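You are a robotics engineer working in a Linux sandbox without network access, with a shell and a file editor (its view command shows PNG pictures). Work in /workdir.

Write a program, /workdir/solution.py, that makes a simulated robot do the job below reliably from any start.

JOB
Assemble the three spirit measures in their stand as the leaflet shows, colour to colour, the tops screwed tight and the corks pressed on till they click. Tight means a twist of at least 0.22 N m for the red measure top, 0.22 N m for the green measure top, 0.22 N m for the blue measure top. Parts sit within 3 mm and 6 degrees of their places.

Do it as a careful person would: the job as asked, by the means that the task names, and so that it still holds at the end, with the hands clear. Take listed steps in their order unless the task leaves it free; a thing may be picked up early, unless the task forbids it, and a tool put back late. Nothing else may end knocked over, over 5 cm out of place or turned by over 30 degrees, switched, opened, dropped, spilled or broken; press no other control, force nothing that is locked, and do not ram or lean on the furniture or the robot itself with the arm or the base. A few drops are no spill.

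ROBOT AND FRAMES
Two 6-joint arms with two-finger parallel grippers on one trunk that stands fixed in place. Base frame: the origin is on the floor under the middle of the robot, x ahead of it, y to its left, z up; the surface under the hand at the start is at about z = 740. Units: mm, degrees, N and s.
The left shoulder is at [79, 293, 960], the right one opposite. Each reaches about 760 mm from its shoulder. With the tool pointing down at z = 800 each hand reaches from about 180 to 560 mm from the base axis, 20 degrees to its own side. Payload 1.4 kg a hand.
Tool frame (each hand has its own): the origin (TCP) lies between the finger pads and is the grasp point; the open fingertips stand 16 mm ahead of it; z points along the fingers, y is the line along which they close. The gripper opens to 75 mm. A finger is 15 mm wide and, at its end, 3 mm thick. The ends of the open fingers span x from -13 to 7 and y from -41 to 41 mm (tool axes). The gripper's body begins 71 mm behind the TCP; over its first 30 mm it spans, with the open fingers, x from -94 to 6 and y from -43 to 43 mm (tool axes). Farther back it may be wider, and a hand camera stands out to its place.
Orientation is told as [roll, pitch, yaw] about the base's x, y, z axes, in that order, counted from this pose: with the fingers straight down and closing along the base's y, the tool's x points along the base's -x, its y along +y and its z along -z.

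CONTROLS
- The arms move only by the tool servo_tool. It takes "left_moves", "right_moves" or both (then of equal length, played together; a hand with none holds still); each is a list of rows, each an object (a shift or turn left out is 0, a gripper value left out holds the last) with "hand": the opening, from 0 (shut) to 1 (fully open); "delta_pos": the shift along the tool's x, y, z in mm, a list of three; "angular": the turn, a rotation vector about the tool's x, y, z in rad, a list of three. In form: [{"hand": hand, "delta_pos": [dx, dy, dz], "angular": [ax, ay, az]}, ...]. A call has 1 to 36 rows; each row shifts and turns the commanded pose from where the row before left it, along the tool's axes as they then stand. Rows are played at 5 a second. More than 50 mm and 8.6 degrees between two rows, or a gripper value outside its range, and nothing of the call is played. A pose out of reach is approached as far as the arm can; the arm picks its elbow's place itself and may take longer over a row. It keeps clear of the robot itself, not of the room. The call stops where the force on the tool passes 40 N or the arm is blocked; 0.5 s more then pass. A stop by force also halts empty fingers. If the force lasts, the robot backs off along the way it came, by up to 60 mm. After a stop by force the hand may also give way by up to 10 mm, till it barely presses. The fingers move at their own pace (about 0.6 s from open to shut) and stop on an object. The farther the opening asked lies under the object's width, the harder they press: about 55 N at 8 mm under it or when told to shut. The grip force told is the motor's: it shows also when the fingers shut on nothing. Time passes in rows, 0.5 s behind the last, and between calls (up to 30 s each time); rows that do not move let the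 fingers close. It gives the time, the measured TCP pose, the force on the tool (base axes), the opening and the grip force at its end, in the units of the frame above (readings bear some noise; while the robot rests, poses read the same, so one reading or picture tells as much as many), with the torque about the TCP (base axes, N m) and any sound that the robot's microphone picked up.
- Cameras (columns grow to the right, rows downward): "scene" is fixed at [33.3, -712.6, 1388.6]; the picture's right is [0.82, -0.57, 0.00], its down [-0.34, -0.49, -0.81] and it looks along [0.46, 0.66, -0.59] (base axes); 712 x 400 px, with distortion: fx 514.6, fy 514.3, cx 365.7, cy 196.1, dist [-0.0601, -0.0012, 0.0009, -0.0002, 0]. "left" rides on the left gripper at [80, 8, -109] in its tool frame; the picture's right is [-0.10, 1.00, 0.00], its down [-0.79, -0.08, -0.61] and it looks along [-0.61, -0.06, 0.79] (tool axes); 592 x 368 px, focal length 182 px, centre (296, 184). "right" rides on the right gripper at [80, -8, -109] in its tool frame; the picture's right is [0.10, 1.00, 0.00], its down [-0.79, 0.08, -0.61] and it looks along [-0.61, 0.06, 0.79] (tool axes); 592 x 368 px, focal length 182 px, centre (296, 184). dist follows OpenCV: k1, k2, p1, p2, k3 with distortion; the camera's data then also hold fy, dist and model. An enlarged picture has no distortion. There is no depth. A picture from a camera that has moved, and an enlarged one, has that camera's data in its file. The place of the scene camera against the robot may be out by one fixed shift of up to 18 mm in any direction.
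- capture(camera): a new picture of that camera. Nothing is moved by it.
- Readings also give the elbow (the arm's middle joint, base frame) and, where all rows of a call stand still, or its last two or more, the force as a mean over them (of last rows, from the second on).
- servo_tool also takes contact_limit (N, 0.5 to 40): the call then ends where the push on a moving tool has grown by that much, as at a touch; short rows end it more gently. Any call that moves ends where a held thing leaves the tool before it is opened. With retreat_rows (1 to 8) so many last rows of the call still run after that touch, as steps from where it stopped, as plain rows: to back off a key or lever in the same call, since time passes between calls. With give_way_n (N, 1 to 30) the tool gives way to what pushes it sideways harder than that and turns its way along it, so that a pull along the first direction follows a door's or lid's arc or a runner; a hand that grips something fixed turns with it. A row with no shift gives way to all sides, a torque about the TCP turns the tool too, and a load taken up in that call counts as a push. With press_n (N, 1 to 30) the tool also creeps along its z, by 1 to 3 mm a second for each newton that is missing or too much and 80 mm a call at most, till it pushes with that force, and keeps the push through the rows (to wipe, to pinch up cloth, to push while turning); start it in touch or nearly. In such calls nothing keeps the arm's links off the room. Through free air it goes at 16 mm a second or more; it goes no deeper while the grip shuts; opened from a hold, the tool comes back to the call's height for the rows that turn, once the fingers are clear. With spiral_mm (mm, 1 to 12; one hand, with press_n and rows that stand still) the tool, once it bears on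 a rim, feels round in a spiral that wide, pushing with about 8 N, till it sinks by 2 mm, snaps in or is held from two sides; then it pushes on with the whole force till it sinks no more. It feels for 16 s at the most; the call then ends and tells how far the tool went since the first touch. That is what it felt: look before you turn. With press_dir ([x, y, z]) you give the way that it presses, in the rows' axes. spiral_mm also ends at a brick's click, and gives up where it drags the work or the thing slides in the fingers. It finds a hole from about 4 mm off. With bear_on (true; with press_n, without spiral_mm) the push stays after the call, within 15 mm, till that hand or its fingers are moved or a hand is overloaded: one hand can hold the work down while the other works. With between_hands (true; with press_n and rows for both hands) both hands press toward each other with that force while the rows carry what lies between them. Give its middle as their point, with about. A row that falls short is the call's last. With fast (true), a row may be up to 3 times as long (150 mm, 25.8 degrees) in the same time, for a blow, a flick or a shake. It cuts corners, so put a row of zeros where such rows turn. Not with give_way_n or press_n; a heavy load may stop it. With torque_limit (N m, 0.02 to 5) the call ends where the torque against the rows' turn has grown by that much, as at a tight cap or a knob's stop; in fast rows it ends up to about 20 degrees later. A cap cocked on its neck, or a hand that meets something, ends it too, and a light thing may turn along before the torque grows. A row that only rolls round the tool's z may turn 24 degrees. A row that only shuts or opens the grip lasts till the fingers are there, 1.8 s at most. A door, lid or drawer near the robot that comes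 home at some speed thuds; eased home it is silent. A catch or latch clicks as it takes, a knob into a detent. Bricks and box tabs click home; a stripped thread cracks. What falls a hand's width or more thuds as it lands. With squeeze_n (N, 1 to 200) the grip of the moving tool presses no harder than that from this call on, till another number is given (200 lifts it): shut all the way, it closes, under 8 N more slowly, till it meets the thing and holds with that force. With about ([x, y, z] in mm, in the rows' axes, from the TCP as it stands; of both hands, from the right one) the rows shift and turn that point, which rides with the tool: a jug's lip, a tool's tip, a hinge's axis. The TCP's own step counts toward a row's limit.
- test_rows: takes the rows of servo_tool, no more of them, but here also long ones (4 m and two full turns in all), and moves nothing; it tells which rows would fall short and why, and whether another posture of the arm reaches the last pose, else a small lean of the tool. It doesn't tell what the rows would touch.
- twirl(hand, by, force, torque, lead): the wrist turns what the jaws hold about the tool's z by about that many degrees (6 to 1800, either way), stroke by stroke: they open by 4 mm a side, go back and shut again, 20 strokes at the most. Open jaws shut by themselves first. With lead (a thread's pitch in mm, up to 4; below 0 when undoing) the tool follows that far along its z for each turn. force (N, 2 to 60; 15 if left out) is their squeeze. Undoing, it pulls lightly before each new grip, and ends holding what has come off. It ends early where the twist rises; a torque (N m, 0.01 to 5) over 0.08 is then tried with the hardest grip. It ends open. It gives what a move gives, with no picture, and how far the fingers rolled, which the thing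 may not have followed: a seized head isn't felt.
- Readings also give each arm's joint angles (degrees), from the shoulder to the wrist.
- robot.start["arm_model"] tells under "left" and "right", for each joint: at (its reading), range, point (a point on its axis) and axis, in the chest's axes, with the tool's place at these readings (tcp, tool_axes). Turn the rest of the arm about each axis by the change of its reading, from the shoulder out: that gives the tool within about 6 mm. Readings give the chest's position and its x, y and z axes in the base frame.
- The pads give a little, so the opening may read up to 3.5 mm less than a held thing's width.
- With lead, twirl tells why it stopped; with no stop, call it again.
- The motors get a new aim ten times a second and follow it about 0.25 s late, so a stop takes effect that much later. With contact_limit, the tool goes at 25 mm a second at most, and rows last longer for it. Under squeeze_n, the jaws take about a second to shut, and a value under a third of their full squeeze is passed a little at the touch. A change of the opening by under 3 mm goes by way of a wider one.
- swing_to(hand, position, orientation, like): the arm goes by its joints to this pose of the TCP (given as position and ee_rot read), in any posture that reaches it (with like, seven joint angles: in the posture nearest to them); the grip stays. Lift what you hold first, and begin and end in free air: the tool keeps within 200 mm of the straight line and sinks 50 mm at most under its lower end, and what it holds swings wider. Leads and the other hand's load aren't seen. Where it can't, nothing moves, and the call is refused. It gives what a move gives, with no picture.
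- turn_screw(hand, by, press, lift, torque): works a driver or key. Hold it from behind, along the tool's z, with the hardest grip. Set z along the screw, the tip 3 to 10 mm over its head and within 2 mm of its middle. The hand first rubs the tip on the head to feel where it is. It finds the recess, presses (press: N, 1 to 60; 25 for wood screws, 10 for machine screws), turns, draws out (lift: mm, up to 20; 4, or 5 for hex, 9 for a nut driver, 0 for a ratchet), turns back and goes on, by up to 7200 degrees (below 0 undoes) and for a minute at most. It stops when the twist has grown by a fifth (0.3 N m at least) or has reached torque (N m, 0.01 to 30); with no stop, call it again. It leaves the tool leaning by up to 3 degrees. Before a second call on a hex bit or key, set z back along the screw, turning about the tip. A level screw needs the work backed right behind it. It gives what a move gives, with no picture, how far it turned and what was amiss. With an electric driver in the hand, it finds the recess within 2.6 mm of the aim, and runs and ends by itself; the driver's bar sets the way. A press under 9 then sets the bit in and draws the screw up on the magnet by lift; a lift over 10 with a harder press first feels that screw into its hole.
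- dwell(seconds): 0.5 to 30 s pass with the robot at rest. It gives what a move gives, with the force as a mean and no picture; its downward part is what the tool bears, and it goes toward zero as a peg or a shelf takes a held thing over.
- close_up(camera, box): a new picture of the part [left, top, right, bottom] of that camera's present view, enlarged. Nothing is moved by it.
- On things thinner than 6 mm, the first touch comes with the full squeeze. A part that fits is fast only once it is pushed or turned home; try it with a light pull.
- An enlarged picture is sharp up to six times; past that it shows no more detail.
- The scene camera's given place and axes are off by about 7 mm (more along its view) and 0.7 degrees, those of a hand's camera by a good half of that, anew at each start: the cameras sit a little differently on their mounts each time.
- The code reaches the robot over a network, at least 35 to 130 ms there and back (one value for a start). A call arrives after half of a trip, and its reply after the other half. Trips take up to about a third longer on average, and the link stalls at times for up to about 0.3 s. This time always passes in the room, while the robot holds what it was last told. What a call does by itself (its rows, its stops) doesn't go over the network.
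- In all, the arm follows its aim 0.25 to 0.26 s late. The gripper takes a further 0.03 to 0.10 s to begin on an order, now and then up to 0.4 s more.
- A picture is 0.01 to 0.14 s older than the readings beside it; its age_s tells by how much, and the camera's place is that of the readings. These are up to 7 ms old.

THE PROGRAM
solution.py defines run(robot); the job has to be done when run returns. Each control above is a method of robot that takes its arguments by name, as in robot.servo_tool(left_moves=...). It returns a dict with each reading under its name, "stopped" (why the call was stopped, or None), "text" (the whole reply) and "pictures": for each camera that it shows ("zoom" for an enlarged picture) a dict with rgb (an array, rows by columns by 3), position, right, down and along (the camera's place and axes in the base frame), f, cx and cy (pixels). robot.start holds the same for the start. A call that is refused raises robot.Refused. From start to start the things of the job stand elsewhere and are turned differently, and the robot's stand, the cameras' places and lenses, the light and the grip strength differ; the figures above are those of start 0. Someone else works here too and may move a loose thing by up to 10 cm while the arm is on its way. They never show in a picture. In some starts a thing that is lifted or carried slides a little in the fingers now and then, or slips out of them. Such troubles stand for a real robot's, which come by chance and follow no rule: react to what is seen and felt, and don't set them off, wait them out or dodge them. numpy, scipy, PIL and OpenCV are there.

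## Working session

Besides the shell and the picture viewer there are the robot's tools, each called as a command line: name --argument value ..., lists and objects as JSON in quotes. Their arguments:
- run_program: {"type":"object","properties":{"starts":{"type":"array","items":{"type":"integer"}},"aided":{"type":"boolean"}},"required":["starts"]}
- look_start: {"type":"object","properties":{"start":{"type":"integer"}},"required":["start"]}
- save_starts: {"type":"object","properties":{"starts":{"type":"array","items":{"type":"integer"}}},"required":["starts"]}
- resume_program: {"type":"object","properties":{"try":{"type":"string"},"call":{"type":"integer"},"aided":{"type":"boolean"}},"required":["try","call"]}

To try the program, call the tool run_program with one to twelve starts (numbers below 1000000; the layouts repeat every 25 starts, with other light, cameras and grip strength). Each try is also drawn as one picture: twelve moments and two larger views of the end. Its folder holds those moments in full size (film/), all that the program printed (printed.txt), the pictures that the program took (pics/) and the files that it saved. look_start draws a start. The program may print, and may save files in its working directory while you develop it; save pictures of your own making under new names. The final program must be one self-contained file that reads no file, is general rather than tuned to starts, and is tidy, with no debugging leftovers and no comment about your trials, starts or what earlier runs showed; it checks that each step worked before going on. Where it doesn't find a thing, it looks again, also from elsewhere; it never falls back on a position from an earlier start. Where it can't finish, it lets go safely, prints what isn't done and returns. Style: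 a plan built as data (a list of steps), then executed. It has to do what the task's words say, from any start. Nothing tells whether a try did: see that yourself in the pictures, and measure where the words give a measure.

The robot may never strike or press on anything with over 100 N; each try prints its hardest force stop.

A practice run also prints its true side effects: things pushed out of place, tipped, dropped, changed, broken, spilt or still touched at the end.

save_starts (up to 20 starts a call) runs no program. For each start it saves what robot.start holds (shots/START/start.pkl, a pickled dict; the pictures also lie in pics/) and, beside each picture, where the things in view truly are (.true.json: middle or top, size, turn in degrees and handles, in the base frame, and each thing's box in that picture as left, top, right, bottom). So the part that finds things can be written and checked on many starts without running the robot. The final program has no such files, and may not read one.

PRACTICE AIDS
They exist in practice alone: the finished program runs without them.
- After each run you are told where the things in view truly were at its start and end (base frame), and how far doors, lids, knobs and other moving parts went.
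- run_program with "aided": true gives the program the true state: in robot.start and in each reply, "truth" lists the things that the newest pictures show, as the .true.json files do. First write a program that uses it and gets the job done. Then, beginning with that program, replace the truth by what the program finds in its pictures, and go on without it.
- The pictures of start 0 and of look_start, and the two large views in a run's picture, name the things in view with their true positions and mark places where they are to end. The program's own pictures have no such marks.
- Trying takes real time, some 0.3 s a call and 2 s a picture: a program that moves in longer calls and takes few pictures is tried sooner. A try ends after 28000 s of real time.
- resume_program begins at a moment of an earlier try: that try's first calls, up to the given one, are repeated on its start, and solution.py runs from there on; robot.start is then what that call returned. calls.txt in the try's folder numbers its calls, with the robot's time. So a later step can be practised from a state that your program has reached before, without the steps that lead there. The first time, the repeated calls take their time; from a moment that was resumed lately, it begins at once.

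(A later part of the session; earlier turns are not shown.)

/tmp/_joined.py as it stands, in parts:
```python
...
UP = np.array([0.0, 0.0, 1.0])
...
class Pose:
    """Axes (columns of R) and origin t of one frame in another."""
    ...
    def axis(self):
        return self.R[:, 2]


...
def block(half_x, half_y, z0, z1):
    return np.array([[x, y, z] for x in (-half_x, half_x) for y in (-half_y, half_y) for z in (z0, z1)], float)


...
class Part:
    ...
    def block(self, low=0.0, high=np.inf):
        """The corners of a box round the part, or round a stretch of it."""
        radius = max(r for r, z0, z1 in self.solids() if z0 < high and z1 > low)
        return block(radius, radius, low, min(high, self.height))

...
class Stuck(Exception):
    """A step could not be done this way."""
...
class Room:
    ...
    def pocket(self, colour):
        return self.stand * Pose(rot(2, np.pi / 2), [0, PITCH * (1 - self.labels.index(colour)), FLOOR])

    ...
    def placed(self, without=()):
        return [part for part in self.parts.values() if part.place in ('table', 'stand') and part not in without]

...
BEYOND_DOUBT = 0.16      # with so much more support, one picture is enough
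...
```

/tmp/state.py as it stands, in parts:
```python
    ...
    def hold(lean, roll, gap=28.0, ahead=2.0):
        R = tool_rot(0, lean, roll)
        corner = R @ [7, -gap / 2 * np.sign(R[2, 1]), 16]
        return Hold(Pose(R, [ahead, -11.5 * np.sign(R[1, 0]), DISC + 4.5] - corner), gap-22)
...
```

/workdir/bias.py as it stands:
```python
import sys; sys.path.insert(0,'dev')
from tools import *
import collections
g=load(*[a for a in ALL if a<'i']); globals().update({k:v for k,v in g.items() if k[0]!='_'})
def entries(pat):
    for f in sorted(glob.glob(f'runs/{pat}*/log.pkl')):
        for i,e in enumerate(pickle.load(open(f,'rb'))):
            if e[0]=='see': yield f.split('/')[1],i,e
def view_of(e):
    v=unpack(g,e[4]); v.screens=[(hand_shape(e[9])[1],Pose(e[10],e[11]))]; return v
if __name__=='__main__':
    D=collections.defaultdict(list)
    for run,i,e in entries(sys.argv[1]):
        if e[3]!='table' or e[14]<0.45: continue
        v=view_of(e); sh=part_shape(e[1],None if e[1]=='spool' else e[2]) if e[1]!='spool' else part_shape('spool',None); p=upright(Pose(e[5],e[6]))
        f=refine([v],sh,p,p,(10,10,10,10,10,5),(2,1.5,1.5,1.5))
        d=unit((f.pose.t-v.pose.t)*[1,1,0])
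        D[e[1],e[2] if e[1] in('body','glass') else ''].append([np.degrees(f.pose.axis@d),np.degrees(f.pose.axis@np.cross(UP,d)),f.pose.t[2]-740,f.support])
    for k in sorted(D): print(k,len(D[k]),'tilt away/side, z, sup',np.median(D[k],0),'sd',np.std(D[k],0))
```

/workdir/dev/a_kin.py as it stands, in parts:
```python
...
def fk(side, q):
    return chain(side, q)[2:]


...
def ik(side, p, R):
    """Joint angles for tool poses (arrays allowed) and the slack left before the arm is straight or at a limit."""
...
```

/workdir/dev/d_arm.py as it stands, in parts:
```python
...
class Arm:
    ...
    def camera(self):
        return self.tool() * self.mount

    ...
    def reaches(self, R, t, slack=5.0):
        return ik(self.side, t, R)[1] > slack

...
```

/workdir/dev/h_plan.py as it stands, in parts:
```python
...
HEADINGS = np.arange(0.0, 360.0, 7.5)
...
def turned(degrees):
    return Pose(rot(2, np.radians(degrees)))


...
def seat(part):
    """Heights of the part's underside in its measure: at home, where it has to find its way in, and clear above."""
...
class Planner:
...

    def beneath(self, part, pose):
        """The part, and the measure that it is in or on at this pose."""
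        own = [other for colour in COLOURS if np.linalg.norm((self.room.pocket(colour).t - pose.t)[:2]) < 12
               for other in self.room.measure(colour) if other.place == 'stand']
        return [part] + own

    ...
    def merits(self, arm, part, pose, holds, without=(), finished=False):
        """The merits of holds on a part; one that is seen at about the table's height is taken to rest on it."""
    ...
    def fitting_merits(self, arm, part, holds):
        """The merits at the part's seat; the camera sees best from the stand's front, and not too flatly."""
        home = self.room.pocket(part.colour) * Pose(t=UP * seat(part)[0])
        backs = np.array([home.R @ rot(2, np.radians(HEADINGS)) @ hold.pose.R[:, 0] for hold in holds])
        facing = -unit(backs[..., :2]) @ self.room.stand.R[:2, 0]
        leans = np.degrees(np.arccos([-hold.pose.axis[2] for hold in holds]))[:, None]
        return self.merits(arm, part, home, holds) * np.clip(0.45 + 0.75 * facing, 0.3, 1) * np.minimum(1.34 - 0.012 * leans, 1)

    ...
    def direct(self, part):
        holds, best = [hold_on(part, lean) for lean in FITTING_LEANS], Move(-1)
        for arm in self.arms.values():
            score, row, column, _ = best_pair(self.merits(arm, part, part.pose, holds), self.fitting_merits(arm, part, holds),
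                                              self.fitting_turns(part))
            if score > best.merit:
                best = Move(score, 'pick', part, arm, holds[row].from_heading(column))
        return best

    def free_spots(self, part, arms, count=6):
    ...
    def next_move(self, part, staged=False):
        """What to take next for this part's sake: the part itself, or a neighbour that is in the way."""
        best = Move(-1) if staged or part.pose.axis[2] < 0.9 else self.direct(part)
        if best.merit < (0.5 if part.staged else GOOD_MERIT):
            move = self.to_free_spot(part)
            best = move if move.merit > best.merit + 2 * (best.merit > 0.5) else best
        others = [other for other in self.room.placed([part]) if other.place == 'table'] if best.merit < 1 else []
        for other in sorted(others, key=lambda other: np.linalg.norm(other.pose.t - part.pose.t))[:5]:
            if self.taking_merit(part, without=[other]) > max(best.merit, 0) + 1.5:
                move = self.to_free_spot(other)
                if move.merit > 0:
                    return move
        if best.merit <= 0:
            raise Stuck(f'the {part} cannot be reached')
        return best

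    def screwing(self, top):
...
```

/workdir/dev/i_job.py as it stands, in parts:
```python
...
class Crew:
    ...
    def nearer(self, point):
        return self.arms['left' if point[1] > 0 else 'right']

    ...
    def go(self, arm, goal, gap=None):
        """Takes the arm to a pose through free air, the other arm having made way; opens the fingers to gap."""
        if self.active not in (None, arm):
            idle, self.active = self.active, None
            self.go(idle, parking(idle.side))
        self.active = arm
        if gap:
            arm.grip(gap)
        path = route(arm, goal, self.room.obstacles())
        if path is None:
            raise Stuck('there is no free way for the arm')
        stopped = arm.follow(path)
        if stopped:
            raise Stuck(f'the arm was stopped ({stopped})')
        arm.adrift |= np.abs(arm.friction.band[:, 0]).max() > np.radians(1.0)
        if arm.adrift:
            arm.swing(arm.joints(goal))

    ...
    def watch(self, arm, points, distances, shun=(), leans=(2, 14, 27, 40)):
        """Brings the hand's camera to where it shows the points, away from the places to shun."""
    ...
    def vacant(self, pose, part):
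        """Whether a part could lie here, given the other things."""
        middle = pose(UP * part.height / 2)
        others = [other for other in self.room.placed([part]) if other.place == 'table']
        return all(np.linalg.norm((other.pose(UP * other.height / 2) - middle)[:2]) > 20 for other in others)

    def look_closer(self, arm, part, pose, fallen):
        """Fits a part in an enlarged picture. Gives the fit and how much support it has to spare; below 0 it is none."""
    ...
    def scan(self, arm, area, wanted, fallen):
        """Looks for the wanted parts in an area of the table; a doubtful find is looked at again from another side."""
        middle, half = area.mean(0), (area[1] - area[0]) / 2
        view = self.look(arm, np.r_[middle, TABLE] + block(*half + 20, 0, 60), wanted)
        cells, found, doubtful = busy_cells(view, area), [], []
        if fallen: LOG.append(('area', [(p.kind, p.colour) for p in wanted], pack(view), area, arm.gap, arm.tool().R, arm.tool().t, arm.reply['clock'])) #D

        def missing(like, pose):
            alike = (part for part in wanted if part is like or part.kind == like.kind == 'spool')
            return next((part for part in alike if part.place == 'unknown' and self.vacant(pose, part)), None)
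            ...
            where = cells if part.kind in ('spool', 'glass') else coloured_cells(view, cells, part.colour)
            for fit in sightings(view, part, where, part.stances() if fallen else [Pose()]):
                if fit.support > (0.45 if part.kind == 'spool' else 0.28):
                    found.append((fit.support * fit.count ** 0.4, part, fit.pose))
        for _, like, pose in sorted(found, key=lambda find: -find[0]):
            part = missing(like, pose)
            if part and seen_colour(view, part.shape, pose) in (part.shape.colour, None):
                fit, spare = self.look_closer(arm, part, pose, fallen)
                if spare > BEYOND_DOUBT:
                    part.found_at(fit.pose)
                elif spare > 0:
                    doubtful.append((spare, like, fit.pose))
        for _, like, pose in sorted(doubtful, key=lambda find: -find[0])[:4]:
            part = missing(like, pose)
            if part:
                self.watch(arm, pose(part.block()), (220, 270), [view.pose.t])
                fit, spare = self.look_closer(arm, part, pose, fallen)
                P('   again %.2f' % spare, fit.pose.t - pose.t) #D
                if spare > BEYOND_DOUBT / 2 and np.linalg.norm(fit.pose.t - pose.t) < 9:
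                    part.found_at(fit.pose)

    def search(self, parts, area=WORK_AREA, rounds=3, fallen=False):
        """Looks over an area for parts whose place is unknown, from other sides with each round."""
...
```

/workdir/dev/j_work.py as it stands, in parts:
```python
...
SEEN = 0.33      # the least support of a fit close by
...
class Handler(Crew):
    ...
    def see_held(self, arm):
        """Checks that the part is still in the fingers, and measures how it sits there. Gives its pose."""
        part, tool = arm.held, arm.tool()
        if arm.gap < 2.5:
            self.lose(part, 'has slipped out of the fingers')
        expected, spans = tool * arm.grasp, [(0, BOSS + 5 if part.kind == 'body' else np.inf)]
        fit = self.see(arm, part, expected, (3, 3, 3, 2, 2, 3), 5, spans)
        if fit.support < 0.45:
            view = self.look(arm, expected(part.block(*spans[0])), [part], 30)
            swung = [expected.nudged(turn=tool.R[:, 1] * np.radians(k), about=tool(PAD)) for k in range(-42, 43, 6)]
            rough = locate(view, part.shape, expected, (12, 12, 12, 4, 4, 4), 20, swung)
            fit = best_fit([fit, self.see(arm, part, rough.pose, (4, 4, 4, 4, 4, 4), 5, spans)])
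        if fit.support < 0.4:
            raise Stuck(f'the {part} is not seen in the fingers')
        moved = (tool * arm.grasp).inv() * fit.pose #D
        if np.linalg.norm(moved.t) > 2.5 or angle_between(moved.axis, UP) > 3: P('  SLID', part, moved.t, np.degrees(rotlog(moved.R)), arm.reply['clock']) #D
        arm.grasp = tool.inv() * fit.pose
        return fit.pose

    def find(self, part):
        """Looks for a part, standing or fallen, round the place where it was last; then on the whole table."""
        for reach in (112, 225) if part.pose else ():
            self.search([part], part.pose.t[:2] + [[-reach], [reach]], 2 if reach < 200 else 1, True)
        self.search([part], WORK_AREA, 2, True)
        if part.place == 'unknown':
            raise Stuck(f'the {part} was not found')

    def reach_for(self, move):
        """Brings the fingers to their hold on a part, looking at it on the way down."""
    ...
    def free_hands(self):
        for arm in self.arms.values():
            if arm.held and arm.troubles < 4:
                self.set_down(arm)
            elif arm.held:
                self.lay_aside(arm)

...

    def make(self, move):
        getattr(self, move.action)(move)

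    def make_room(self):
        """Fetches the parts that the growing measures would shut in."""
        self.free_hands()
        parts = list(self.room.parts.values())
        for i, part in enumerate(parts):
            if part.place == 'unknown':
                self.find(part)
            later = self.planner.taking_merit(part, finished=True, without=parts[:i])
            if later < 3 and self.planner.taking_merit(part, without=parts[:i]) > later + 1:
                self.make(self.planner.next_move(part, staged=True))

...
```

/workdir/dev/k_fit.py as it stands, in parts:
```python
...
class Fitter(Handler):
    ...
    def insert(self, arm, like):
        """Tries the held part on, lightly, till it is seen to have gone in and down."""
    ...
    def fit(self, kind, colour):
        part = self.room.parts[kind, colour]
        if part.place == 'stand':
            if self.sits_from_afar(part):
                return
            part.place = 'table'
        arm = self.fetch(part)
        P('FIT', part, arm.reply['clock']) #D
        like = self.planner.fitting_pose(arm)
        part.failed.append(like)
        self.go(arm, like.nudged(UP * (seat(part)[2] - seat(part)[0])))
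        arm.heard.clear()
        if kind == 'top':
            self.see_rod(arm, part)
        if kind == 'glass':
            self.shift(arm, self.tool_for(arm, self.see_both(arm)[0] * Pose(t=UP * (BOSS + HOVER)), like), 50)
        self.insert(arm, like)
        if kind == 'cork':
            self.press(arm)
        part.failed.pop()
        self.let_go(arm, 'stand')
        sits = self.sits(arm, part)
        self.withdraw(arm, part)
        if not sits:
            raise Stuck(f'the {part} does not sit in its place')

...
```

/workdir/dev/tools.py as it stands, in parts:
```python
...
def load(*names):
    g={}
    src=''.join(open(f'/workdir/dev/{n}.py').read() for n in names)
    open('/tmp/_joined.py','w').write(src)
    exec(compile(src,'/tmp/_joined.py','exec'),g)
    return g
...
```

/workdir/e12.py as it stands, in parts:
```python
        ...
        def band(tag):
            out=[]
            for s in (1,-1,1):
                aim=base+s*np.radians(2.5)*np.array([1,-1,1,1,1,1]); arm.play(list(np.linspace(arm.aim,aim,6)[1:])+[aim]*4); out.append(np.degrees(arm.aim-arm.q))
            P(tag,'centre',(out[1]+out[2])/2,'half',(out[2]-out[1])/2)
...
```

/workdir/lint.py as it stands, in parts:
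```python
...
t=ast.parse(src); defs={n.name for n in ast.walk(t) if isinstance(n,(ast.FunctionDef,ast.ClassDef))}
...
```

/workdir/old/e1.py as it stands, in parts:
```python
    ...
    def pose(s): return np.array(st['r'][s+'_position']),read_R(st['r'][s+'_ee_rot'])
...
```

```bash
cd /workdir; grep -E "TEST DROP|TRUTH|TROUBLE|HEARD thud|SET DOWN|drag|pinched" runs/029_start43/out.txt | tail -22 | cut -c1-150; python3 st.py 029 | tail -40 | cut -c1-190
```

```text
TEST DROP spool for the green measure [472.66  83.85 867.78] 685.2
    TRUTH valve spool [464.0, 105.0, 750.0] -168.0 0
    TRUTH medium sight glass [433.0, 46.0, 764.0] 172.0 0
TROUBLE test drop 685.2
HEARD thud 923.5
TEST DROP green glass [539.92 -67.51 875.12] 928.2
    TRUTH valve spool [549.0, -89.0, 803.0] -130.0 0
    TRUTH green measure body [550.0, -89.0, 796.0] -90.0 0
    TRUTH medium sight glass [504.0, -23.0, 772.0] 160.0 0
TROUBLE test drop 928.2
HEARD thud 1445.3
TEST DROP green top [ 605.93 -266.03  877.51] 1450.1
TROUBLE test drop 1450.1
TROUBLE the fingers missed the red cork 2176.3
HEARD thud 2264.8
TEST DROP green cork [ 523.36 -234.38  918.81] 2268.5
    TRUTH valve spool [550.0, -184.0, 803.0] -45.0 0
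    TRUTH blue measure body [550.0, -185.0, 805.0] 88.0 0
    TRUTH tall sight glass [550.0, -185.0, 822.0] 7.0 0
    TRUTH green collared cork [511.0, -303.0, 754.0] -146.0 0
    TRUTH blue measure top [550.0, -185.0, 873.0] 62.0 0
TROUBLE test drop 2268.5
sits r top 15 [0.11 0.16 0.39 0.76 0.83]
sits tilt body 17 [0.1  0.18 0.4  0.82 0.9 ]
sits tilt cork 45 [0.  0.  0.2 0.7 1.6]
sits tilt glass 16 [0.1  0.18 0.4  0.5  0.5 ]
sits tilt spool 17 [0.   0.08 0.2  0.44 0.6 ]
sits tilt top 15 [0.2 0.2 0.3 0.3 0.3]
sits z body 17 [-1.1  -0.63 -0.13  0.18  0.45]
sits z cork 45 [-2.85 -0.95  0.18  0.55  1.12]
sits z glass 16 [0.06 0.1  0.27 0.41 0.45]
sits z spool 17 [-0.15 -0.09  0.09  0.49  1.47]
sits z top 15 [3.27 3.28 3.43 3.59 3.59]
sup FIT body body 128 [0.29 0.55 0.61 0.7  0.72]
sup FIT cork body 15 [0.41 0.42 0.48 0.54 0.55]
sup FIT cork cork 104 [0.5  0.6  0.7  0.76 0.8 ]
sup FIT cork top 104 [0.46 0.5  0.67 0.83 0.85]
sup FIT glass body 109 [0.3  0.37 0.49 0.66 0.73]
sup FIT glass glass 114 [0.41 0.44 0.68 0.77 0.82]
sup FIT spool body 130 [0.52 0.56 0.63 0.71 0.74]
sup FIT spool spool 130 [0.54 0.63 0.75 0.83 0.86]
sup FIT top glass 118 [0.59 0.62 0.69 0.77 0.78]
sup FIT top top 103 [0.56 0.6  0.75 0.85 0.9 ]
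sup HLD body body 28 [0.5  0.54 0.64 0.71 0.74]
sup HLD cork cork 24 [0.57 0.62 0.71 0.79 0.83]
sup HLD glass glass 27 [0.47 0.52 0.76 0.81 0.82]
sup HLD spool spool 27 [0.54 0.62 0.73 0.85 0.91]
sup HLD top top 24 [0.53 0.61 0.79 0.85 0.86]
sup PIC body body 94 [0.03 0.48 0.65 0.73 0.77]
sup PIC cork cork 85 [0.02 0.52 0.7  0.83 0.84]
sup PIC glass glass 87 [0.04 0.46 0.68 0.79 0.83]
sup PIC spool spool 85 [0.46 0.56 0.67 0.8  0.88]
sup PIC top top 79 [0.6  0.64 0.72 0.81 0.84]
sup SCR top glass 228 [0.56 0.58 0.63 0.76 0.78]
sup SCR top top 228 [0.61 0.64 0.72 0.78 0.81]
sup SET body body 15 [0.19 0.2  0.57 0.67 0.68]
sup SET cork cork 7 [0.41 0.41 0.68 0.81 0.84]
sup SET glass glass 15 [0.35 0.35 0.46 0.68 0.68]
sup SET spool spool 8 [0.59 0.61 0.67 0.73 0.73]
sup SET top top 6 [0.67 0.7  0.81 0.86 0.87]
sup rod 15 [0.49 0.5  0.56 0.67 0.71]
sup stand 251 [0.32 0.64 0.73 0.81 0.83]
```

```bash
cd /workdir; cat sv2.py | head -30; python3 sv2.py 029_start38 2890 2990 glass 4 0.6 | tail -22
```

```text
import sys
from bias import *
# sv2.py run t0 t1 kinds cols scale [step]
run,t0,t1,kinds,cols,sc=sys.argv[1],float(sys.argv[2]),float(sys.argv[3]),sys.argv[4].split(','),int(sys.argv[5]),float(sys.argv[6])
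E=[(i,e) for r,i,e in entries(run+'/../'+run) if t0<=e[15]<=t1 and e[1] in kinds] if 0 else [(i,e) for i,e in enumerate(pickle.load(open(f'runs/{run}/log.pkl','rb'))) if e[0]=='see' and t0<=e[15]<=t1 and e[1] in kinds]
if len(sys.argv)>7: E=[E[k] for k in eval('np.r_['+sys.argv[7]+']')]
ims=[draw(view_of(e),[(part_shape(e[1],None if e[1]=='spool' else e[2]),Pose(e[5],e[6]))],sc,text=f'{i} t{e[15]:.0f} {e[3]} {e[14]:.2f}') for i,e in E]
print(len(ims)); mont(ims,cols)
14
```

View /workdir/pics/m.png

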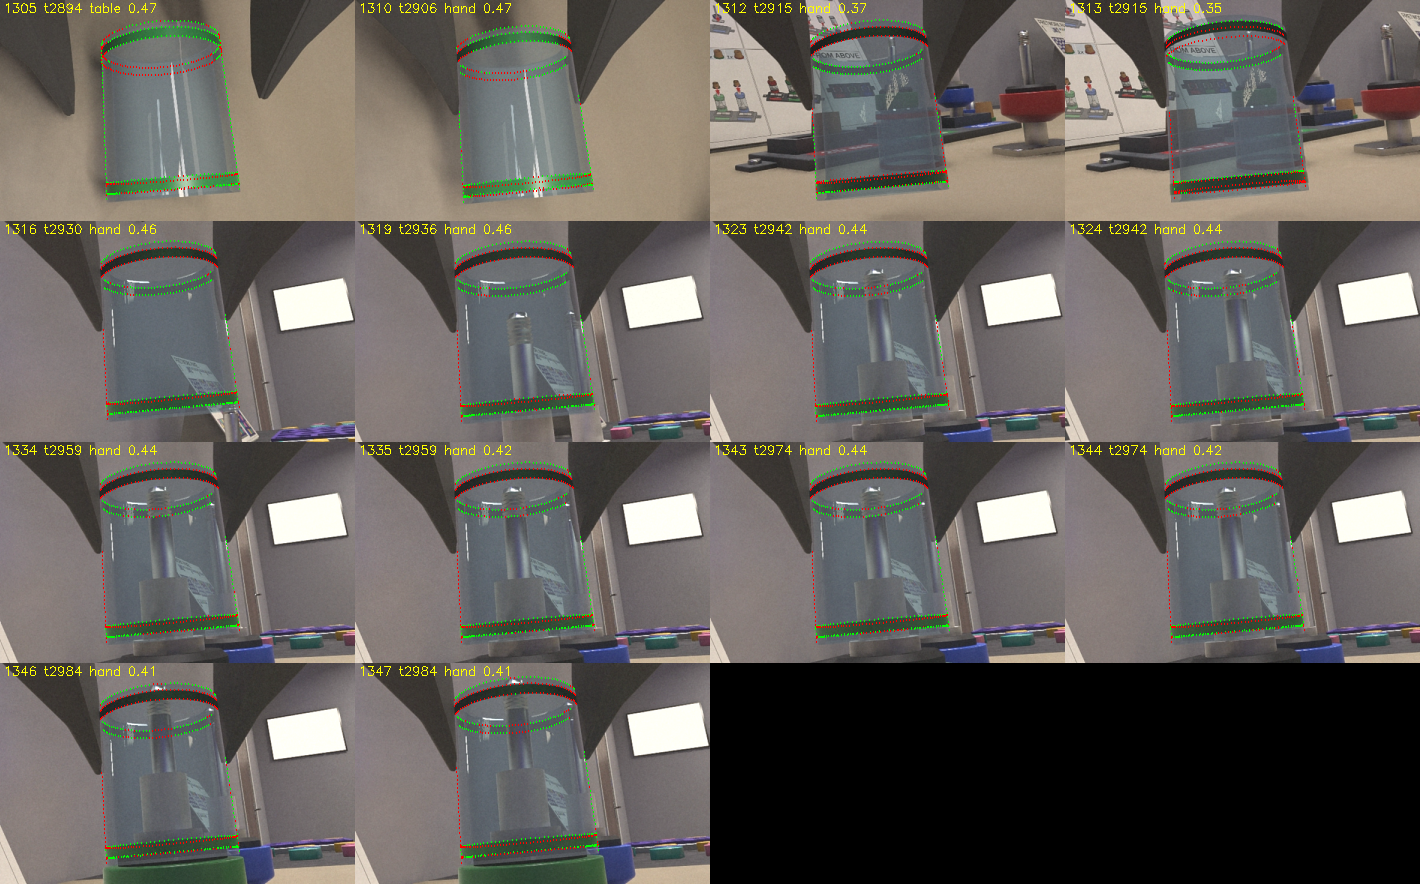

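```bash
cd /workdir; for f in runs/019*/out.txt runs/020*/out.txt runs/029*/out.txt; do awk -v f=$f '/^(PICK|FIT|SET DOWN|SCREW)/{ph=$1" "$2" "$3; n=0} /gripped/{ph="LIFT"; n=0} /  see /{n++} /SLID/{print f, ph, "see#" n, $0}' $f; done | sed 's/runs.//; s/.out.txt//; s/for the [a-z]* measure//' | cut -c1-150 | awk '{ $0=$0; print }' | grep -v "029_start38\|029_start35" | head -70
```

```text
019_start0 FIT green body see#3   SLID green body [-2.51 -1.54  0.81] [ 0.06  0.65 -0.36] 388.7
019_start0 FIT green body see#5   SLID green body [ 2.54  1.61 -0.87] [-0.12 -0.49  0.51] 447.5
019_start0 FIT green body see#6   SLID green body [-2.56 -1.65  0.85] [ 0.05  0.57 -0.41] 451.4
019_start10 FIT red glass see#1   SLID red glass [ 0.14  0.25 -4.96] [ 0.3  -0.33 -0.01] 692.0
019_start14 SET DOWN green see#2   SLID green top [-1.65  1.87  1.03] [11.18 10.21  0.21] 779.7
019_start14 SET DOWN green see#2   SLID green top [-1.87  2.37  1.48] [12.86  9.79  0.5 ] 795.8
019_start16 FIT blue glass see#1   SLID blue glass [ 0.52  0.9  -3.65] [ 1.2  -0.66  0.02] 1778.8
019_start16 FIT blue cork see#1   SLID blue cork [-0.98 -0.64 -1.94] [-3.52  0.64  0.02] 2648.6
019_start4 FIT green glass see#1   SLID green glass [-0.39  0.47 -4.42] [ 0.77  0.62 -0.  ] 659.5
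019_start4 FIT blue glass see#3   SLID blue glass [-0.04  0.61 -4.1 ] [ 0.49  0.07 -0.01] 733.6
019_start7 FIT green body see#1   SLID green body [ 0.3  -0.24 -3.28] [ 0.33 -0.09  1.43] 370.6
019_start8 LIFT see#1   SLID red top [-0.27 -0.29 -5.06] [-1.9   0.18  0.01] 902.2
020_start16 FIT blue body see#1   SLID blue body [ 0.52 -0.14 -7.24] [-0.25 -0.3  -0.81] 478.1
020_start16 LIFT see#1   SLID red cork [ 1.52 -2.02  3.81] [-0.58  0.12  0.  ] 1988.6
029_start31 FIT green body see#1   SLID green body [ 0.56  0.43 -2.42] [ 0.4  -0.61  3.41] 329.8
029_start31 SET DOWN red see#1   SLID red glass [ 3.08 -1.06 -0.99] [-0.13  1.26  0.06] 730.2
```

```bash
cd /workdir; python3 - <<'E'
def sub(f,a,b,n=1):
    s=open(f).read(); assert s.count(a)>=1,(f,a); open(f,'w').write(s.replace(a,b) if n==0 else s.replace(a,b,n))
sub('dev/i_job.py','''        middle = pose(UP * part.height / 2)
        others = [other for other in self.room.placed([part]) if other.place == 'table']
        return all(np.linalg.norm((other.pose(UP * other.height / 2) - middle)[:2]) > 20 for other in others)
''','''        middle = pose(UP * part.height / 2)
        return all(np.linalg.norm((other.pose(UP * other.height / 2) - middle)[:2]) > (20 if other.place == 'table' else 29)
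                   for other in self.room.placed([part]))
''')
sub('dev/i_job.py','''                if spare > BEYOND_DOUBT:
                    part.found_at''','''                if spare > BEYOND_DOUBT and fit.pose.axis[2] > 0.9:
                    part.found_at''')
sub('dev/i_job.py','''a doubtful find is looked at again from another side''','''a doubtful or fallen one is looked at from a second side''')
sub('dev/i_job.py','''                if spare > BEYOND_DOUBT / 2 and np.linalg.norm(fit.pose.t - pose.t) < 9:''','''                if spare > 0 and spare + first > BEYOND_DOUBT and np.linalg.norm(fit.pose.t - pose.t) < 9:''')
sub('dev/i_job.py','''        for _, like, pose in sorted(doubtful, key''','''        for first, like, pose in sorted(doubtful, key''')
sub('dev/j_work.py','''        if fit.support < 0.4:
            raise Stuck(f'the {part} is not seen in the fingers')''','''        if fit.support < (SEEN if part.kind == 'glass' else 0.4):
            raise Stuck(f'the {part} is not seen in the fingers')''')
sub('dev/j_work.py','''    def find(self, part):
        """Looks for a part, standing or fallen, round the place where it was last; then on the whole table."""
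        for reach in''','''    def look_at_seat(self, part):
        """A part that was lost over its measure may have dropped into its place; a cork would still have to be pressed."""
        home, eyes = self.planner.home(part), []
        arm = self.nearer(home.t)
        while len(eyes) < 2 and part.place == 'unknown':
            self.watch(arm, home(part.block(0, 50)), (190, 230), eyes, (14, 27, 40))
            eyes.append(arm.camera().t)
            fit, spare = self.look_closer(arm, part, home, True)
            if spare > 0 and np.linalg.norm((fit.pose.t - home.t)[:2]) < 8:
                part.pose, part.place = fit.pose, 'table' if part.kind == 'cork' else 'stand'

    def look_again(self, part):
        """Forgets a part and its neighbours and looks for them anew: any of them may have been moved or mistaken."""
        near = [other for other in self.room.placed()
                if other.place == 'table' and np.linalg.norm(other.pose.t - part.pose.t) < 90]
        for other in near:
            other.place = 'unknown'
        self.search(near, part.pose.t[:2] + [[-112], [112]], 2, True)

    def find(self, part):
        """Looks for a part, standing or fallen, round the place where it was last; then on the whole table."""
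        if part.pose and np.linalg.norm((part.pose.t - self.planner.home(part).t)[:2]) < 25:
            self.look_at_seat(part)
        for reach in''')
sub('dev/j_work.py','''    def make(self, move):
        getattr(self, move.action)(move)
''','''    def advance(self, part, **options):
        """Makes the next move for a part's sake."""
        move = self.planner.next_move(part, **options)
        if move.merit <= 0:
            self.look_again(part)
            raise Stuck(f'the {part} cannot be reached')
        getattr(self, move.action)(move)
''')
sub('dev/j_work.py',"self.make(self.planner.next_move(part, staged=True))","self.advance(part, staged=True)")
sub('dev/j_work.py','''            if part.place == 'unknown':
                self.find(part)
            self.make(self.planner.next_move(part))
''','''            self.advance(part)
''')
sub('dev/h_plan.py','''        if best.merit <= 0:
            raise Stuck(f'the {part} cannot be reached')
        return best
''','''        return best
''')
sub('dev/h_plan.py','''    def beneath(self, part, pose):''','''    def home(self, part):
        return self.room.pocket(part.colour) * Pose(t=UP * seat(part)[0])

    def beneath(self, part, pose):''')
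sub('dev/h_plan.py','''        home = self.room.pocket(part.colour) * Pose(t=UP * seat(part)[0])
        backs''','''        home = self.home(part)
        backs''')
sub('dev/h_plan.py','''        home = self.room.pocket(part.colour) * Pose(t=UP * seat(part)[0])
        return home * turned(HEADINGS[best]) * hold.pose if merits[best] > 0 else None''','''        good = merits[best] > 0 and -hold.pose.axis[2] > np.cos(np.radians(58))
        return self.home(part) * turned(HEADINGS[best]) * hold.pose if good else None''')
sub('dev/k_fit.py','''        part = self.room.parts[kind, colour]
        if part.place == 'stand':
''','''        part = self.room.parts[kind, colour]
        if part.place == 'unknown':
            self.free_hands()
            self.find(part)
        if part.place == 'stand':
''')
E
grep -n "Stuck\|next_move" plantest.py lietest.py | head; ./build.sh; python3 lint.py; grep -h "again" runs/029*/out.txt | head -40 | tr '\n' ';'; grep -h "scan" runs/029*/out.txt | awk '{ if ($NF+0<0.8) print }' | cut -c1-140 | head -50
```

```text
plantest.py:46:            try: m=pl.next_move(p)
plantest.py:47:            except Stuck as e: out.append('<<'+str(e)+'>>'); p.pose=room.pocket(p.colour)*Pose(t=UP*seat(p)[0]); p.place='stand'; break
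lietest.py:17:            try: m=pl.next_move(p)
lietest.py:18:            except Stuck as e: out.append('<<%s>>'%e); break
lietest.py:25:            except Stuck as e: out.append(s+'<<%s>>'%e); break
undefined STATE run
undefined STATE run
   again 0.14 [-0.79  3.41  1.33];   again 0.20 [-0.48 -3.82 -0.42];   again 0.19 [-0.   -1.   -0.54];   again -0.11 [ 1.13 -0.02  0.65];   again -0.33 [ 1.71 -0.94 -0.19];   again 0.10 [-1.06 -1.81 -0.23];   again -0.30 [-3.79 -5.23 -0.89];   again -0.30 [-2.56 -5.74 -3.32];   again -0.35 [1.43 4.04 0.74];   again -1.00 [-0.33 -8.53  5.8 ];   again -0.31 [-3.62 -1.5  -1.66];   again -0.30 [-4.08 -3.76 -0.45];   again -0.35 [ 3.9   4.97 -1.02];   again -0.31 [-4.17 -4.35 -1.88];   again -0.28 [-4.55 -2.83 -1.42];   again -0.35 [-0.07 -0.76  2.13];   again -1.00 [  0.34 -12.62   5.15];   again -0.05 [ 4.77 -0.74 -3.28];   again -0.01 [ 0.84 -0.29 -1.15];   again 0.04 [-2.82  1.07  7.35];   again 0.07 [ 3.31 -7.78 -6.43];   again -1.00 [-0.58  2.93  2.67];   again -1.00 [-2.62 -3.18 -2.91];   again -0.30 [-4.88 -4.78  0.27];   again -0.29 [-4.95 -3.25  0.42];   again -0.31 [-3.77 -5.86 -1.96];   again -0.07 [ 1.83  2.49 -1.29];   again -0.02 [ 0.94 -4.52 -0.61];   again 0.08 [ 0.41  0.44 -0.72];   again 0.02 [ 0.7  -3.58  2.05];   again 0.16 [0.3  1.4  0.42];   again -1.00 [-1.56  3.19 -0.36];  scan blue glass [773.45 252.03 735.59] sup 0.79 359 blue [ 0.01 -0.01  1.  ]
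  scan red top [ 404.96 -314.02  740.05] sup 0.81 202 red [ 0.01 -0.    1.  ]
  scan green cork [ 431.72 -395.25  738.97] sup 0.80 233 green [ 0.01 -0.    1.  ]
  scan green top [ 484.58 -282.18  739.02] sup 0.65 171 green [0.01 0.   1.  ]
  scan blue top [ 564.02 -351.72  738.35] sup 0.82 161 blue [0.01 0.   1.  ]
  scan red body [543.85  15.26 756.48] sup 0.73 206 red [0.02 0.   1.  ]
  scan green glass [ 280.58 -218.13  740.57] sup 0.63 570 green [ 0.01 -0.    1.  ]
  scan blue glass [759.19  33.09 759.7 ] sup 0.25 123 blue [-0.95  0.31  0.01]
  scan blue glass [759.11  32.78 759.41] sup 0.24 124 blue [-0.95  0.31  0.01]
  scan blue glass [693.05  54.8  760.78] sup 0.24 101 blue [ 0.94 -0.33 -0.05]
  scan blue glass [705.27  86.18 759.41] sup 0.29 167 red [ 0.02 -1.    0.01]
  scan blue glass [539.55   9.11 759.17] sup 0.19 108 blue [ 0.94  0.34 -0.02]
  scan blue glass [754.42 377.7  756.4 ] sup 0.69 395 blue [-0.09 -1.   -0.  ]
  scan green top [ 502.54 -281.4   739.09] sup 0.66 185 green [ 0.01 -0.    1.  ]
  scan green cork [ 457.44 -386.96  738.61] sup 0.80 240 green [0.01 0.   1.  ]
  scan blue body [294.65 178.7  739.87] sup 0.70 193 blue [0.   0.01 1.  ]
  scan green glass [334.05 -18.4  742.08] sup 0.60 294 green [0.   0.01 1.  ]
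  scan green body [453.83 218.82 738.75] sup 0.66 198 green [0.01 0.   1.  ]
  scan spool for the green measure [381.   136.57 739.99] sup 0.89 143 None [0.   0.01 1.  ]
  scan red cork [408.34  48.76 738.58] sup 0.77 176 red [0.01 0.   1.  ]
  scan red top [648.3   40.77 741.06] sup 0.43 123 red [-0.01  0.    1.  ]
  scan red body [633.07  57.19 738.3 ] sup 0.70 184 red [-0.01  0.01  1.  ]
  scan green top [ 551.03 -279.73  738.31] sup 0.68 168 green [0.01 0.   1.  ]
  scan red top [ 683.91 -363.54  737.84] sup 0.80 123 red [0.01 0.   1.  ]
  scan green cork [ 408.72 -296.12  738.51] sup 0.78 178 green [0.   0.01 1.  ]
  scan red body [500.1  197.66 763.53] sup 0.39 185 red [-0.71 -0.68 -0.16]
  scan red body [496.72 194.11 761.87] sup 0.38 170 red [-0.75 -0.66 -0.01]
  scan red body [452.49 151.79 751.75] sup 0.30 159 red [0.69 0.7  0.21]
  scan red body [473.12  53.52 762.21] sup 0.20 200 red [ 0.13  0.97 -0.19]
  scan red body [495.79 193.35 769.83] sup 0.56 187 red [-0.67 -0.69 -0.27]
  scan red body [491.46 197.78 759.79] sup 0.40 168 red [-0.59 -0.81 -0.04]
  scan red body [457.33  80.96 756.8 ] sup 0.25 219 red [ 0.97 -0.01  0.26]
  scan red body [521.14  86.6  766.99] sup 0.18 193 green [-0.98 -0.07 -0.2 ]
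  scan red body [461.61  99.18 753.44] sup 0.18 226 red [ 0.94 -0.14  0.31]
  scan red body [484.95 194.71 751.52] sup 0.34 166 red [-0.46 -0.86  0.22]
  scan red body [455.91 218.56 754.54] sup 0.28 141 green [ 0.25 -0.94  0.22]
  scan red body [494.99 196.76 771.16] sup 0.56 202 red [-0.67 -0.69 -0.27]
  scan spool for the green measure [354.8   92.99 741.85] sup 0.84 145 None [0.01 0.01 1.  ]
  scan red glass [609.87 181.42 738.  ] sup 0.78 354 red [ 0.01 -0.    1.  ]
  scan blue top [ 482.34 -112.19  747.35] sup 0.76 205 blue [0.01 0.   1.  ]
  scan red cork [446.15  46.4  739.69] sup 0.83 241 red [0.01 0.   1.  ]
  scan spool for the red measure [342.47  -7.24 740.08] sup 0.87 119 None [0.   0.01 1.  ]
  scan green body [476.17 405.31 738.63] sup 0.77 194 green [-0.01  0.    1.  ]
  scan blue glass [409.48 171.   738.14] sup 0.71 521 blue [0.   0.01 1.  ]
  scan green glass [436.16  44.55 737.93] sup 0.59 370 green [0.   0.01 1.  ]
  scan blue top [416.13 132.68 740.43] sup 0.32 184 blue [-0.02  0.01  1.  ]
  scan red body [700.2  190.16 738.63] sup 0.63 184 red [-0.01 -0.01  1.  ]
  scan red glass [554.1  255.95 736.22] sup 0.68 390 red [ 0.01 -0.    1.  ]
  scan red cork [ 365.53 -418.73  738.36] sup 0.80 194 red [0.   0.01 1.  ]
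  scan green top [ 434.2  -164.48  738.53] sup 0.77 181 green [ 0.01 -0.    1.  ]
```

```bash
cd /workdir; python3 - <<'E'
def sub(f,a,b,n=1):
    s=open(f).read(); assert s.count(a)>=1,(f,a); open(f,'w').write(s.replace(a,b) if n==0 else s.replace(a,b,n))
sub('dev/i_job.py','''spare > 0 and spare + first > BEYOND_DOUBT and''','''spare > 0.4 * BEYOND_DOUBT and''')
sub('dev/i_job.py','''        for first, like, pose in sorted(doubtful, key''','''        for _, like, pose in sorted(doubtful, key''')
E
grep -B10 -A12 "fingers missed" runs/029_start27/out.txt runs/029_start43/out.txt -h | cut -c1-150; grep -B12 -A3 "stand is not seen" runs/029_start27/out.txt | cut -c1-150
```

```text
PICK blue cork right merit 9.0 [ 609.04 -132.62  737.64] lean 28 pick 2366.0
   see blue cork sup 0.83 322 [ 0.26  5.92 -1.18] [ 0.07  0.23 -0.01]
  off [ -1.22   1.4  -42.69]
   see blue cork sup 0.78 408 [ 1.06 -2.26 -0.2 ] [ 0.1  -0.03 -0.02]
  off [ 3.24 -4.39 -9.58]
   see blue cork sup 0.76 422 [ 0.26 -0.73  0.  ] [-0.03  0.02  0.01]
  off [1.45 0.14 4.48]
   see blue cork sup 0.77 422 [0.38 0.11 1.5 ] [ 0.02 -0.11 -0.01]
  off [ 0.06 -0.01  1.85]
  gripped 28.7 28.0 [ 1.5  -0.11  4.39]
TROUBLE the fingers missed the blue cork 2389.9
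CHECKPOINT 1550 fit ('cork', 'blue') trims 290
PICK blue cork right merit 7.7 [ 611.   -129.58  737.78] lean 46 pick 2396.2
   see blue cork sup 0.83 393 [-1.14 -0.68  0.01] [ 0.06  0.   -0.01]
  off [ -1.22  -1.4  -38.44]
   see blue cork sup 0.81 503 [-1.18  0.02 -1.67] [0.01 0.08 0.01]
  off [  0.14   0.05 -11.33]
   see blue cork sup 0.79 499 [-0.03  1.4   0.07] [ 0.19  0.09 -0.03]
  off [-1.38  0.38 -2.62]
  gripped 24.5 26.9 [ 0.    0.13 -0.32]
   see blue cork sup 0.78 474 [-0.41 -0.6   0.28] [-0.03  0.42  0.  ]
FIT blue cork 2415.5
   see blue cork sup 0.71 481 [-0.02 -0.   -0.06] [-0.07  0.11 -0.  ]
--
PICK red cork right merit 5.7 [ 655.76 -132.83  737.72] lean 46 pick 2153.7
   see red cork sup 0.74 363 [ 1.08  4.89 -1.62] [0.04 0.33 0.02]
  off [ -1.07   1.85 -44.67]
   see red cork sup 0.64 503 [ 1.41 -3.22  0.36] [ 0.06 -0.05 -0.02]
  off [ 1.54 -3.45 -5.43]
   see red cork sup 0.53 508 [ 0.12 -0.63  0.26] [-0.27  0.    0.06]
  off [-3.13 -0.47  1.22]
   see red cork sup 0.60 493 [0.05 0.36 0.07] [ 0.15 -0.09 -0.03]
  off [-4.37 -0.35 -6.04]
  gripped 29.9 26.6 [ 1.17 -0.14  7.43]
TROUBLE the fingers missed the red cork 2176.3
CHECKPOINT 1436 fit ('cork', 'red') trims 279
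PICK red cork right merit 4.0 [ 658.41 -131.42  736.79] lean 46 pick 2182.7
   see red cork sup 0.70 389 [-0.39  0.22 -0.19] [ 0.1   0.05 -0.01]
  off [  0.29   0.04 -34.18]
   see red cork sup 0.63 486 [-0.13  0.79 -0.08] [ 0.08  0.01 -0.02]
  off [ -1.04  -0.13 -10.6 ]
   see red cork sup 0.57 511 [ 0.04 -0.17 -0.36] [ 0.01 -0.02 -0.01]
  off [-2.38 -0.69 -4.81]
   see red cork sup 0.51 500 [-0.05 -0.25  0.56] [-0.12  0.09  0.04]
  off [ 0.9  -0.14  4.41]
  gripped 23.0 26.1 [-3.64 -0.71 -6.32]
   see red cork sup 0.66 469 [-0.61 -0.26 -0.71] [ 0.67  1.1  -0.02]
PICK blue glass left merit 12.6 [375.89 389.31 740.24] lean 46 pick 986.4
   see blue glass sup 0.83 502 [-0.79 -0.19 -1.82] [ 0.46  0.34 -0.04]
  off [  1.15   2.26 -39.77]
   see blue glass sup 0.81 572 [-0.88 -0.31 -1.14] [-0.17  0.11  0.16]
  off [ -2.67  -1.79 -11.99]
   see blue glass sup 0.72 582 [-0.5  -0.53 -0.53] [-0.06  0.11  0.09]
  off [ 1.24 -0.94  1.26]
  gripped 38.8 22.4 [-1.16 -0.26 -0.38]
   see blue glass sup 0.77 507 [-0.53  0.09 -0.18] [0.33 0.2  0.  ]
FIT blue glass 1007.8
   see blue glass sup 0.74 501 [ 0.01 -0.01 -0.03] [ 0.    0.03 -0.  ]
   stand sup 0.32 [ 0.02 -1.91 -0.15] [0.3  0.2  1.17]
TROUBLE the stand is not seen 1014.7
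CHECKPOINT 658 fit ('glass', 'blue') trims 113
FIT blue glass 1020.2
   see blue glass sup 0.66 501 [-0.   -0.   -0.01] [-0.02 -0.    0.  ]
```

```bash
cd /workdir; cat > /tmp/bd2.py <<'E'
import pickle,numpy as np,sys
np.set_printoptions(precision=2,suppress=True,linewidth=190)
L=pickle.load(open(sys.argv[1]+'/log.pkl','rb')); t0,t1=map(float,sys.argv[2:4]); t=0
for e in L:
    if e[0]=='see': t=e[15]
    if t0<=t<=t1:
        if e[0]=='see': print('see',t)
        if e[0]=='lag': print(' lag',np.degrees(e[3]-e[2]),'way',e[4],'err',np.degrees(e[6]),'mid',np.degrees(e[7][:,0]))
        if e[0]=='step': print(' step',np.degrees(e[2]),'got',np.degrees(e[3]),'mid',np.degrees(e[5][:,0]))
E
python3 /tmp/bd2.py runs/029_start27 2350 2390; echo; python3 /tmp/bd2.py runs/029_start43 2155 2200
```

```text
see 2351.5
see 2351.5
see 2354.5
see 2354.5
see 2363.0
see 2363.0
 lag [ 0.12 -2.18 -1.21  1.    0.26  0.14] way [ 0. -1. -1.  1.  0.  0.] err [ 0.    0.34 -0.46  0.41 -0.    0.  ] mid [ 0.15 -0.14 -0.67  0.52  0.18  0.11]
 lag [ 0.42  1.33 -0.74 -0.29  0.43 -0.29] way [ 0.  1. -1. -1.  0.  0.] err [ 0.55  0.21 -0.67 -0.21  0.81  1.33] mid [ 0.15 -0.3  -0.45  0.38  0.18  0.11]
see 2372.6
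 lag [ 0.41  1.43  0.68 -0.9  -0.55 -0.62] way [ 0.  1.  1. -1. -1. -1.] err [ 0.24  0.09 -0.11  0.43 -0.08 -0.05] mid [ 0.15 -0.33 -0.39  0.4   0.18  0.11]
see 2375.3
 lag [-0.3   0.96  0.74 -0.58  0.25 -0.73] way [-1.  1.  0. -1.  0.  0.] err [-0.05  0.55 -0.16  0.06  0.02  0.1 ] mid [ 0.15 -0.34 -0.38  0.35  0.23  0.15]
see 2377.1
 step [ 0.   -0.46  0.    0.    0.    0.  ] got [ 0.   -0.33  0.32 -0.1   0.    0.  ] mid [ 0.19 -0.42 -0.38  0.35  0.23  0.15]
 step [ 0.    0.   -0.63  0.43  0.   -0.23] got [ 0.   -0.01 -1.42  0.76  0.   -0.3 ] mid [ 0.19 -0.42 -0.3   0.31  0.23  0.18]
 step [ 0.    0.    0.79 -0.33  0.    0.  ] got [ 0.    0.1   0.68 -0.34  0.    0.  ] mid [ 0.19 -0.42 -0.29  0.31  0.23  0.18]
see 2380.9
 step [ 0.    0.   -0.44  0.52  0.    0.  ] got [ 0.   -0.12 -0.79  0.53  0.    0.  ] mid [ 0.19 -0.42 -0.26  0.31  0.23  0.18]
 step [ 0.    0.    0.59 -0.28  0.    0.2 ] got [ 0.    0.04 -0.04  0.08  0.    0.36] mid [ 0.19 -0.42 -0.2   0.28  0.23  0.11]
 step [ 0.    0.    0.53 -0.28  0.   -0.29] got [ 0.    0.09  1.02 -0.64  0.   -0.26] mid [ 0.19 -0.42 -0.24  0.31  0.23  0.1 ]
 lag [ 0.18  1.78 -1.9   1.37  0.28  0.16] way [ 0.  0. -1.  1.  0.  0.] err [ 0.   -0.22  0.71 -0.19  0.    0.  ] mid [ 0.19 -0.42 -0.24  0.31  0.23  0.1 ]
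 lag [-0.5  -2.32  0.58 -0.3  -1.07 -0.93] way [-1. -1.  1. -1. -1. -1.] err [ 0.19  0.1   0.07 -0.25  0.5   0.27] mid [ 0.19 -0.42 -0.31  0.33  0.23  0.1 ]

see 2159.8
 lag [ 0.24 -0.13  2.77 -1.92 -0.92  0.14] way [ 0.  1.  1. -1.  0.  0.] err [ 0.01  1.19 -1.67  1.09 -0.04 -0.04] mid [-0.12 -0.67  0.08  0.2  -0.25  0.03]
see 2162.6
 lag [-0.43 -0.26  3.35 -1.73 -0.93 -0.77] way [ 0.  0.  1. -1.  0.  0.] err [-0.06  1.19 -2.13  0.78 -0.03 -0.09] mid [-0.12 -0.78  0.18  0.09 -0.25  0.03]
see 2164.6
 step [ 0.    0.   -0.65  1.7  -0.2  -0.57] got [ 0.   -0.16 -3.06  2.83 -0.15 -0.69] mid [-0.12 -0.78  0.34 -0.07 -0.28  0.12]
 step [ 0.    0.    2.68 -1.19  0.    0.  ] got [ 0.    0.08  1.46 -0.95  0.    0.  ] mid [-0.12 -0.78  0.43 -0.1  -0.28  0.12]
 step [ 0.    0.    1.01  0.    0.   -0.28] got [ 0.    0.    0.02  0.   -0.02 -0.3 ] mid [-0.12 -0.78  0.51 -0.1  -0.28  0.12]
see 2169.1
 lag [ 0.28 -3.34  1.83 -0.74  0.75  0.69] way [ 0. -1.  1. -1.  0.  1.] err [-0.03  0.85 -0.22 -0.42 -0.19  0.31] mid [-0.12 -0.78  0.51 -0.1  -0.28  0.12]
 lag [-0.15 -2.13 -1.54  2.25 -0.29  0.03] way [ 0. -1. -1.  1.  0.  0.] err [ 0.   -0.52  0.96 -1.25  0.    0.  ] mid [-0.12 -0.9   0.52 -0.05 -0.28 -0.01]
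 lag [-0.21  0.14  1.79 -0.83  0.73 -1.03] way [ 0.  1.  1. -1.  0.  0.] err [-0.02  0.76 -0.23 -0.19 -0.15  0.18] mid [-0.12 -0.83  0.44  0.05 -0.28 -0.01]
see 2187.7
 lag [ 0.22  0.27  2.65 -1.57  0.54 -1.  ] way [ 0.  1.  1. -1.  0.  0.] err [ 0.03  0.48 -1.07  0.58 -0.12  0.15] mid [-0.12 -0.94  0.46  0.07 -0.28 -0.01]
see 2189.8
 lag [ 0.28  0.86  2.07 -1.02  0.6  -0.11] way [ 0.  1.  1. -1.  0.  0.] err [-0.03 -0.19 -0.38 -0.04 -0.16  0.07] mid [-0.12 -1.    0.55  0.   -0.28 -0.01]
see 2191.8
 lag [-0.18  0.19  1.97 -0.13  0.54 -0.63] way [0. 0. 0. 0. 0. 0.] err [-0.01  0.51 -0.25  0.11 -0.12 -0.22] mid [-0.12 -0.98  0.59  0.01 -0.28 -0.01]
see 2193.9
 step [ 0.    0.   -1.06  1.16  0.   -0.22] got [ 0.   -0.13 -3.48  2.53  0.   -0.28] mid [-0.12 -0.98  0.67 -0.09 -0.28  0.03]
 step [ 0.    0.    2.63 -1.42  0.    0.  ] got [ 0.    0.05  1.34 -0.85  0.    0.  ] mid [-0.12 -0.98  0.76 -0.15 -0.28  0.03]
 step [ 0.    0.    1.24 -0.61  0.    0.  ] got [ 0.    0.    0.09 -0.09  0.    0.  ] mid [-0.12 -0.98  0.83 -0.2  -0.28  0.03]
 lag [-0.01 -4.13  1.73 -0.27 -0.3   0.11] way [ 0. -1. -1.  1.  0.  0.] err [-0.    1.47 -2.05  1.14 -0.   -0.01] mid [-0.12 -0.98  0.83 -0.2  -0.28  0.03]
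```

```bash
cd /workdir; python3 - <<'E'
def sub(f,a,b,n=1):
    s=open(f).read(); assert s.count(a)>=1,(f,a); open(f,'w').write(s.replace(a,b) if n==0 else s.replace(a,b,n))
sub('dev/i_job.py',"""        arm.adrift |= np.abs(arm.friction.band[:, 0]).max() > np.radians(1.0)
""","""        arm.adrift |= np.abs(arm.friction.band[:, 0]).max() > np.radians(1.0) or not arm.reaches(goal.R, goal.t, 22)
""")
E
cat > /tmp/sl.py <<'E'
import pickle,numpy as np,sys,glob
sys.path.insert(0,'/workdir')
exec(open('/workdir/dev/a_kin.py').read())
np.set_printoptions(precision=2,suppress=True,linewidth=190)
rows=[]
for r in sorted(glob.glob('runs/029_*')):
    L=pickle.load(open(r+'/log.pkl','rb')); n=len(L)
    for i,e in enumerate(L):
        if e[0]=='lag':
            sl=ik(e[1],*fk(e[1],e[2]))[1]; rows.append((sl,i/n,*np.degrees(np.abs(e[6][1:4]))*(e[4][1:4]!=0)))
rows=np.array(rows)
for lo,hi in ((0,12),(12,22),(22,35),(35,60),(60,300)):
    for a,b in ((0,.33),(.33,.66),(.66,1)):
        m=(rows[:,0]>=lo)&(rows[:,0]<hi)&(rows[:,1]>=a)&(rows[:,1]<b)
        if m.any(): print(lo,hi,a,m.sum(),np.sqrt((rows[m,2:]**2).mean(0)))
E
python3 /tmp/sl.py
```

```text
0 12 0 15 [0.37 1.02 0.38]
0 12 0.33 5 [0.42 1.03 0.62]
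0 12 0.66 13 [0.87 1.46 0.68]
12 22 0 87 [0.38 0.6  0.38]
12 22 0.33 42 [0.38 0.54 0.47]
12 22 0.66 31 [0.43 0.82 0.39]
22 35 0 215 [0.41 0.54 0.39]
22 35 0.33 94 [0.45 0.58 0.43]
22 35 0.66 42 [0.5  0.57 0.33]
35 60 0 325 [0.39 0.42 0.4 ]
35 60 0.33 256 [0.36 0.43 0.32]
35 60 0.66 274 [0.32 0.41 0.34]
60 300 0 209 [0.32 0.38 0.4 ]
60 300 0.33 170 [0.3  0.35 0.37]
60 300 0.66 219 [0.46 0.36 0.69]
```

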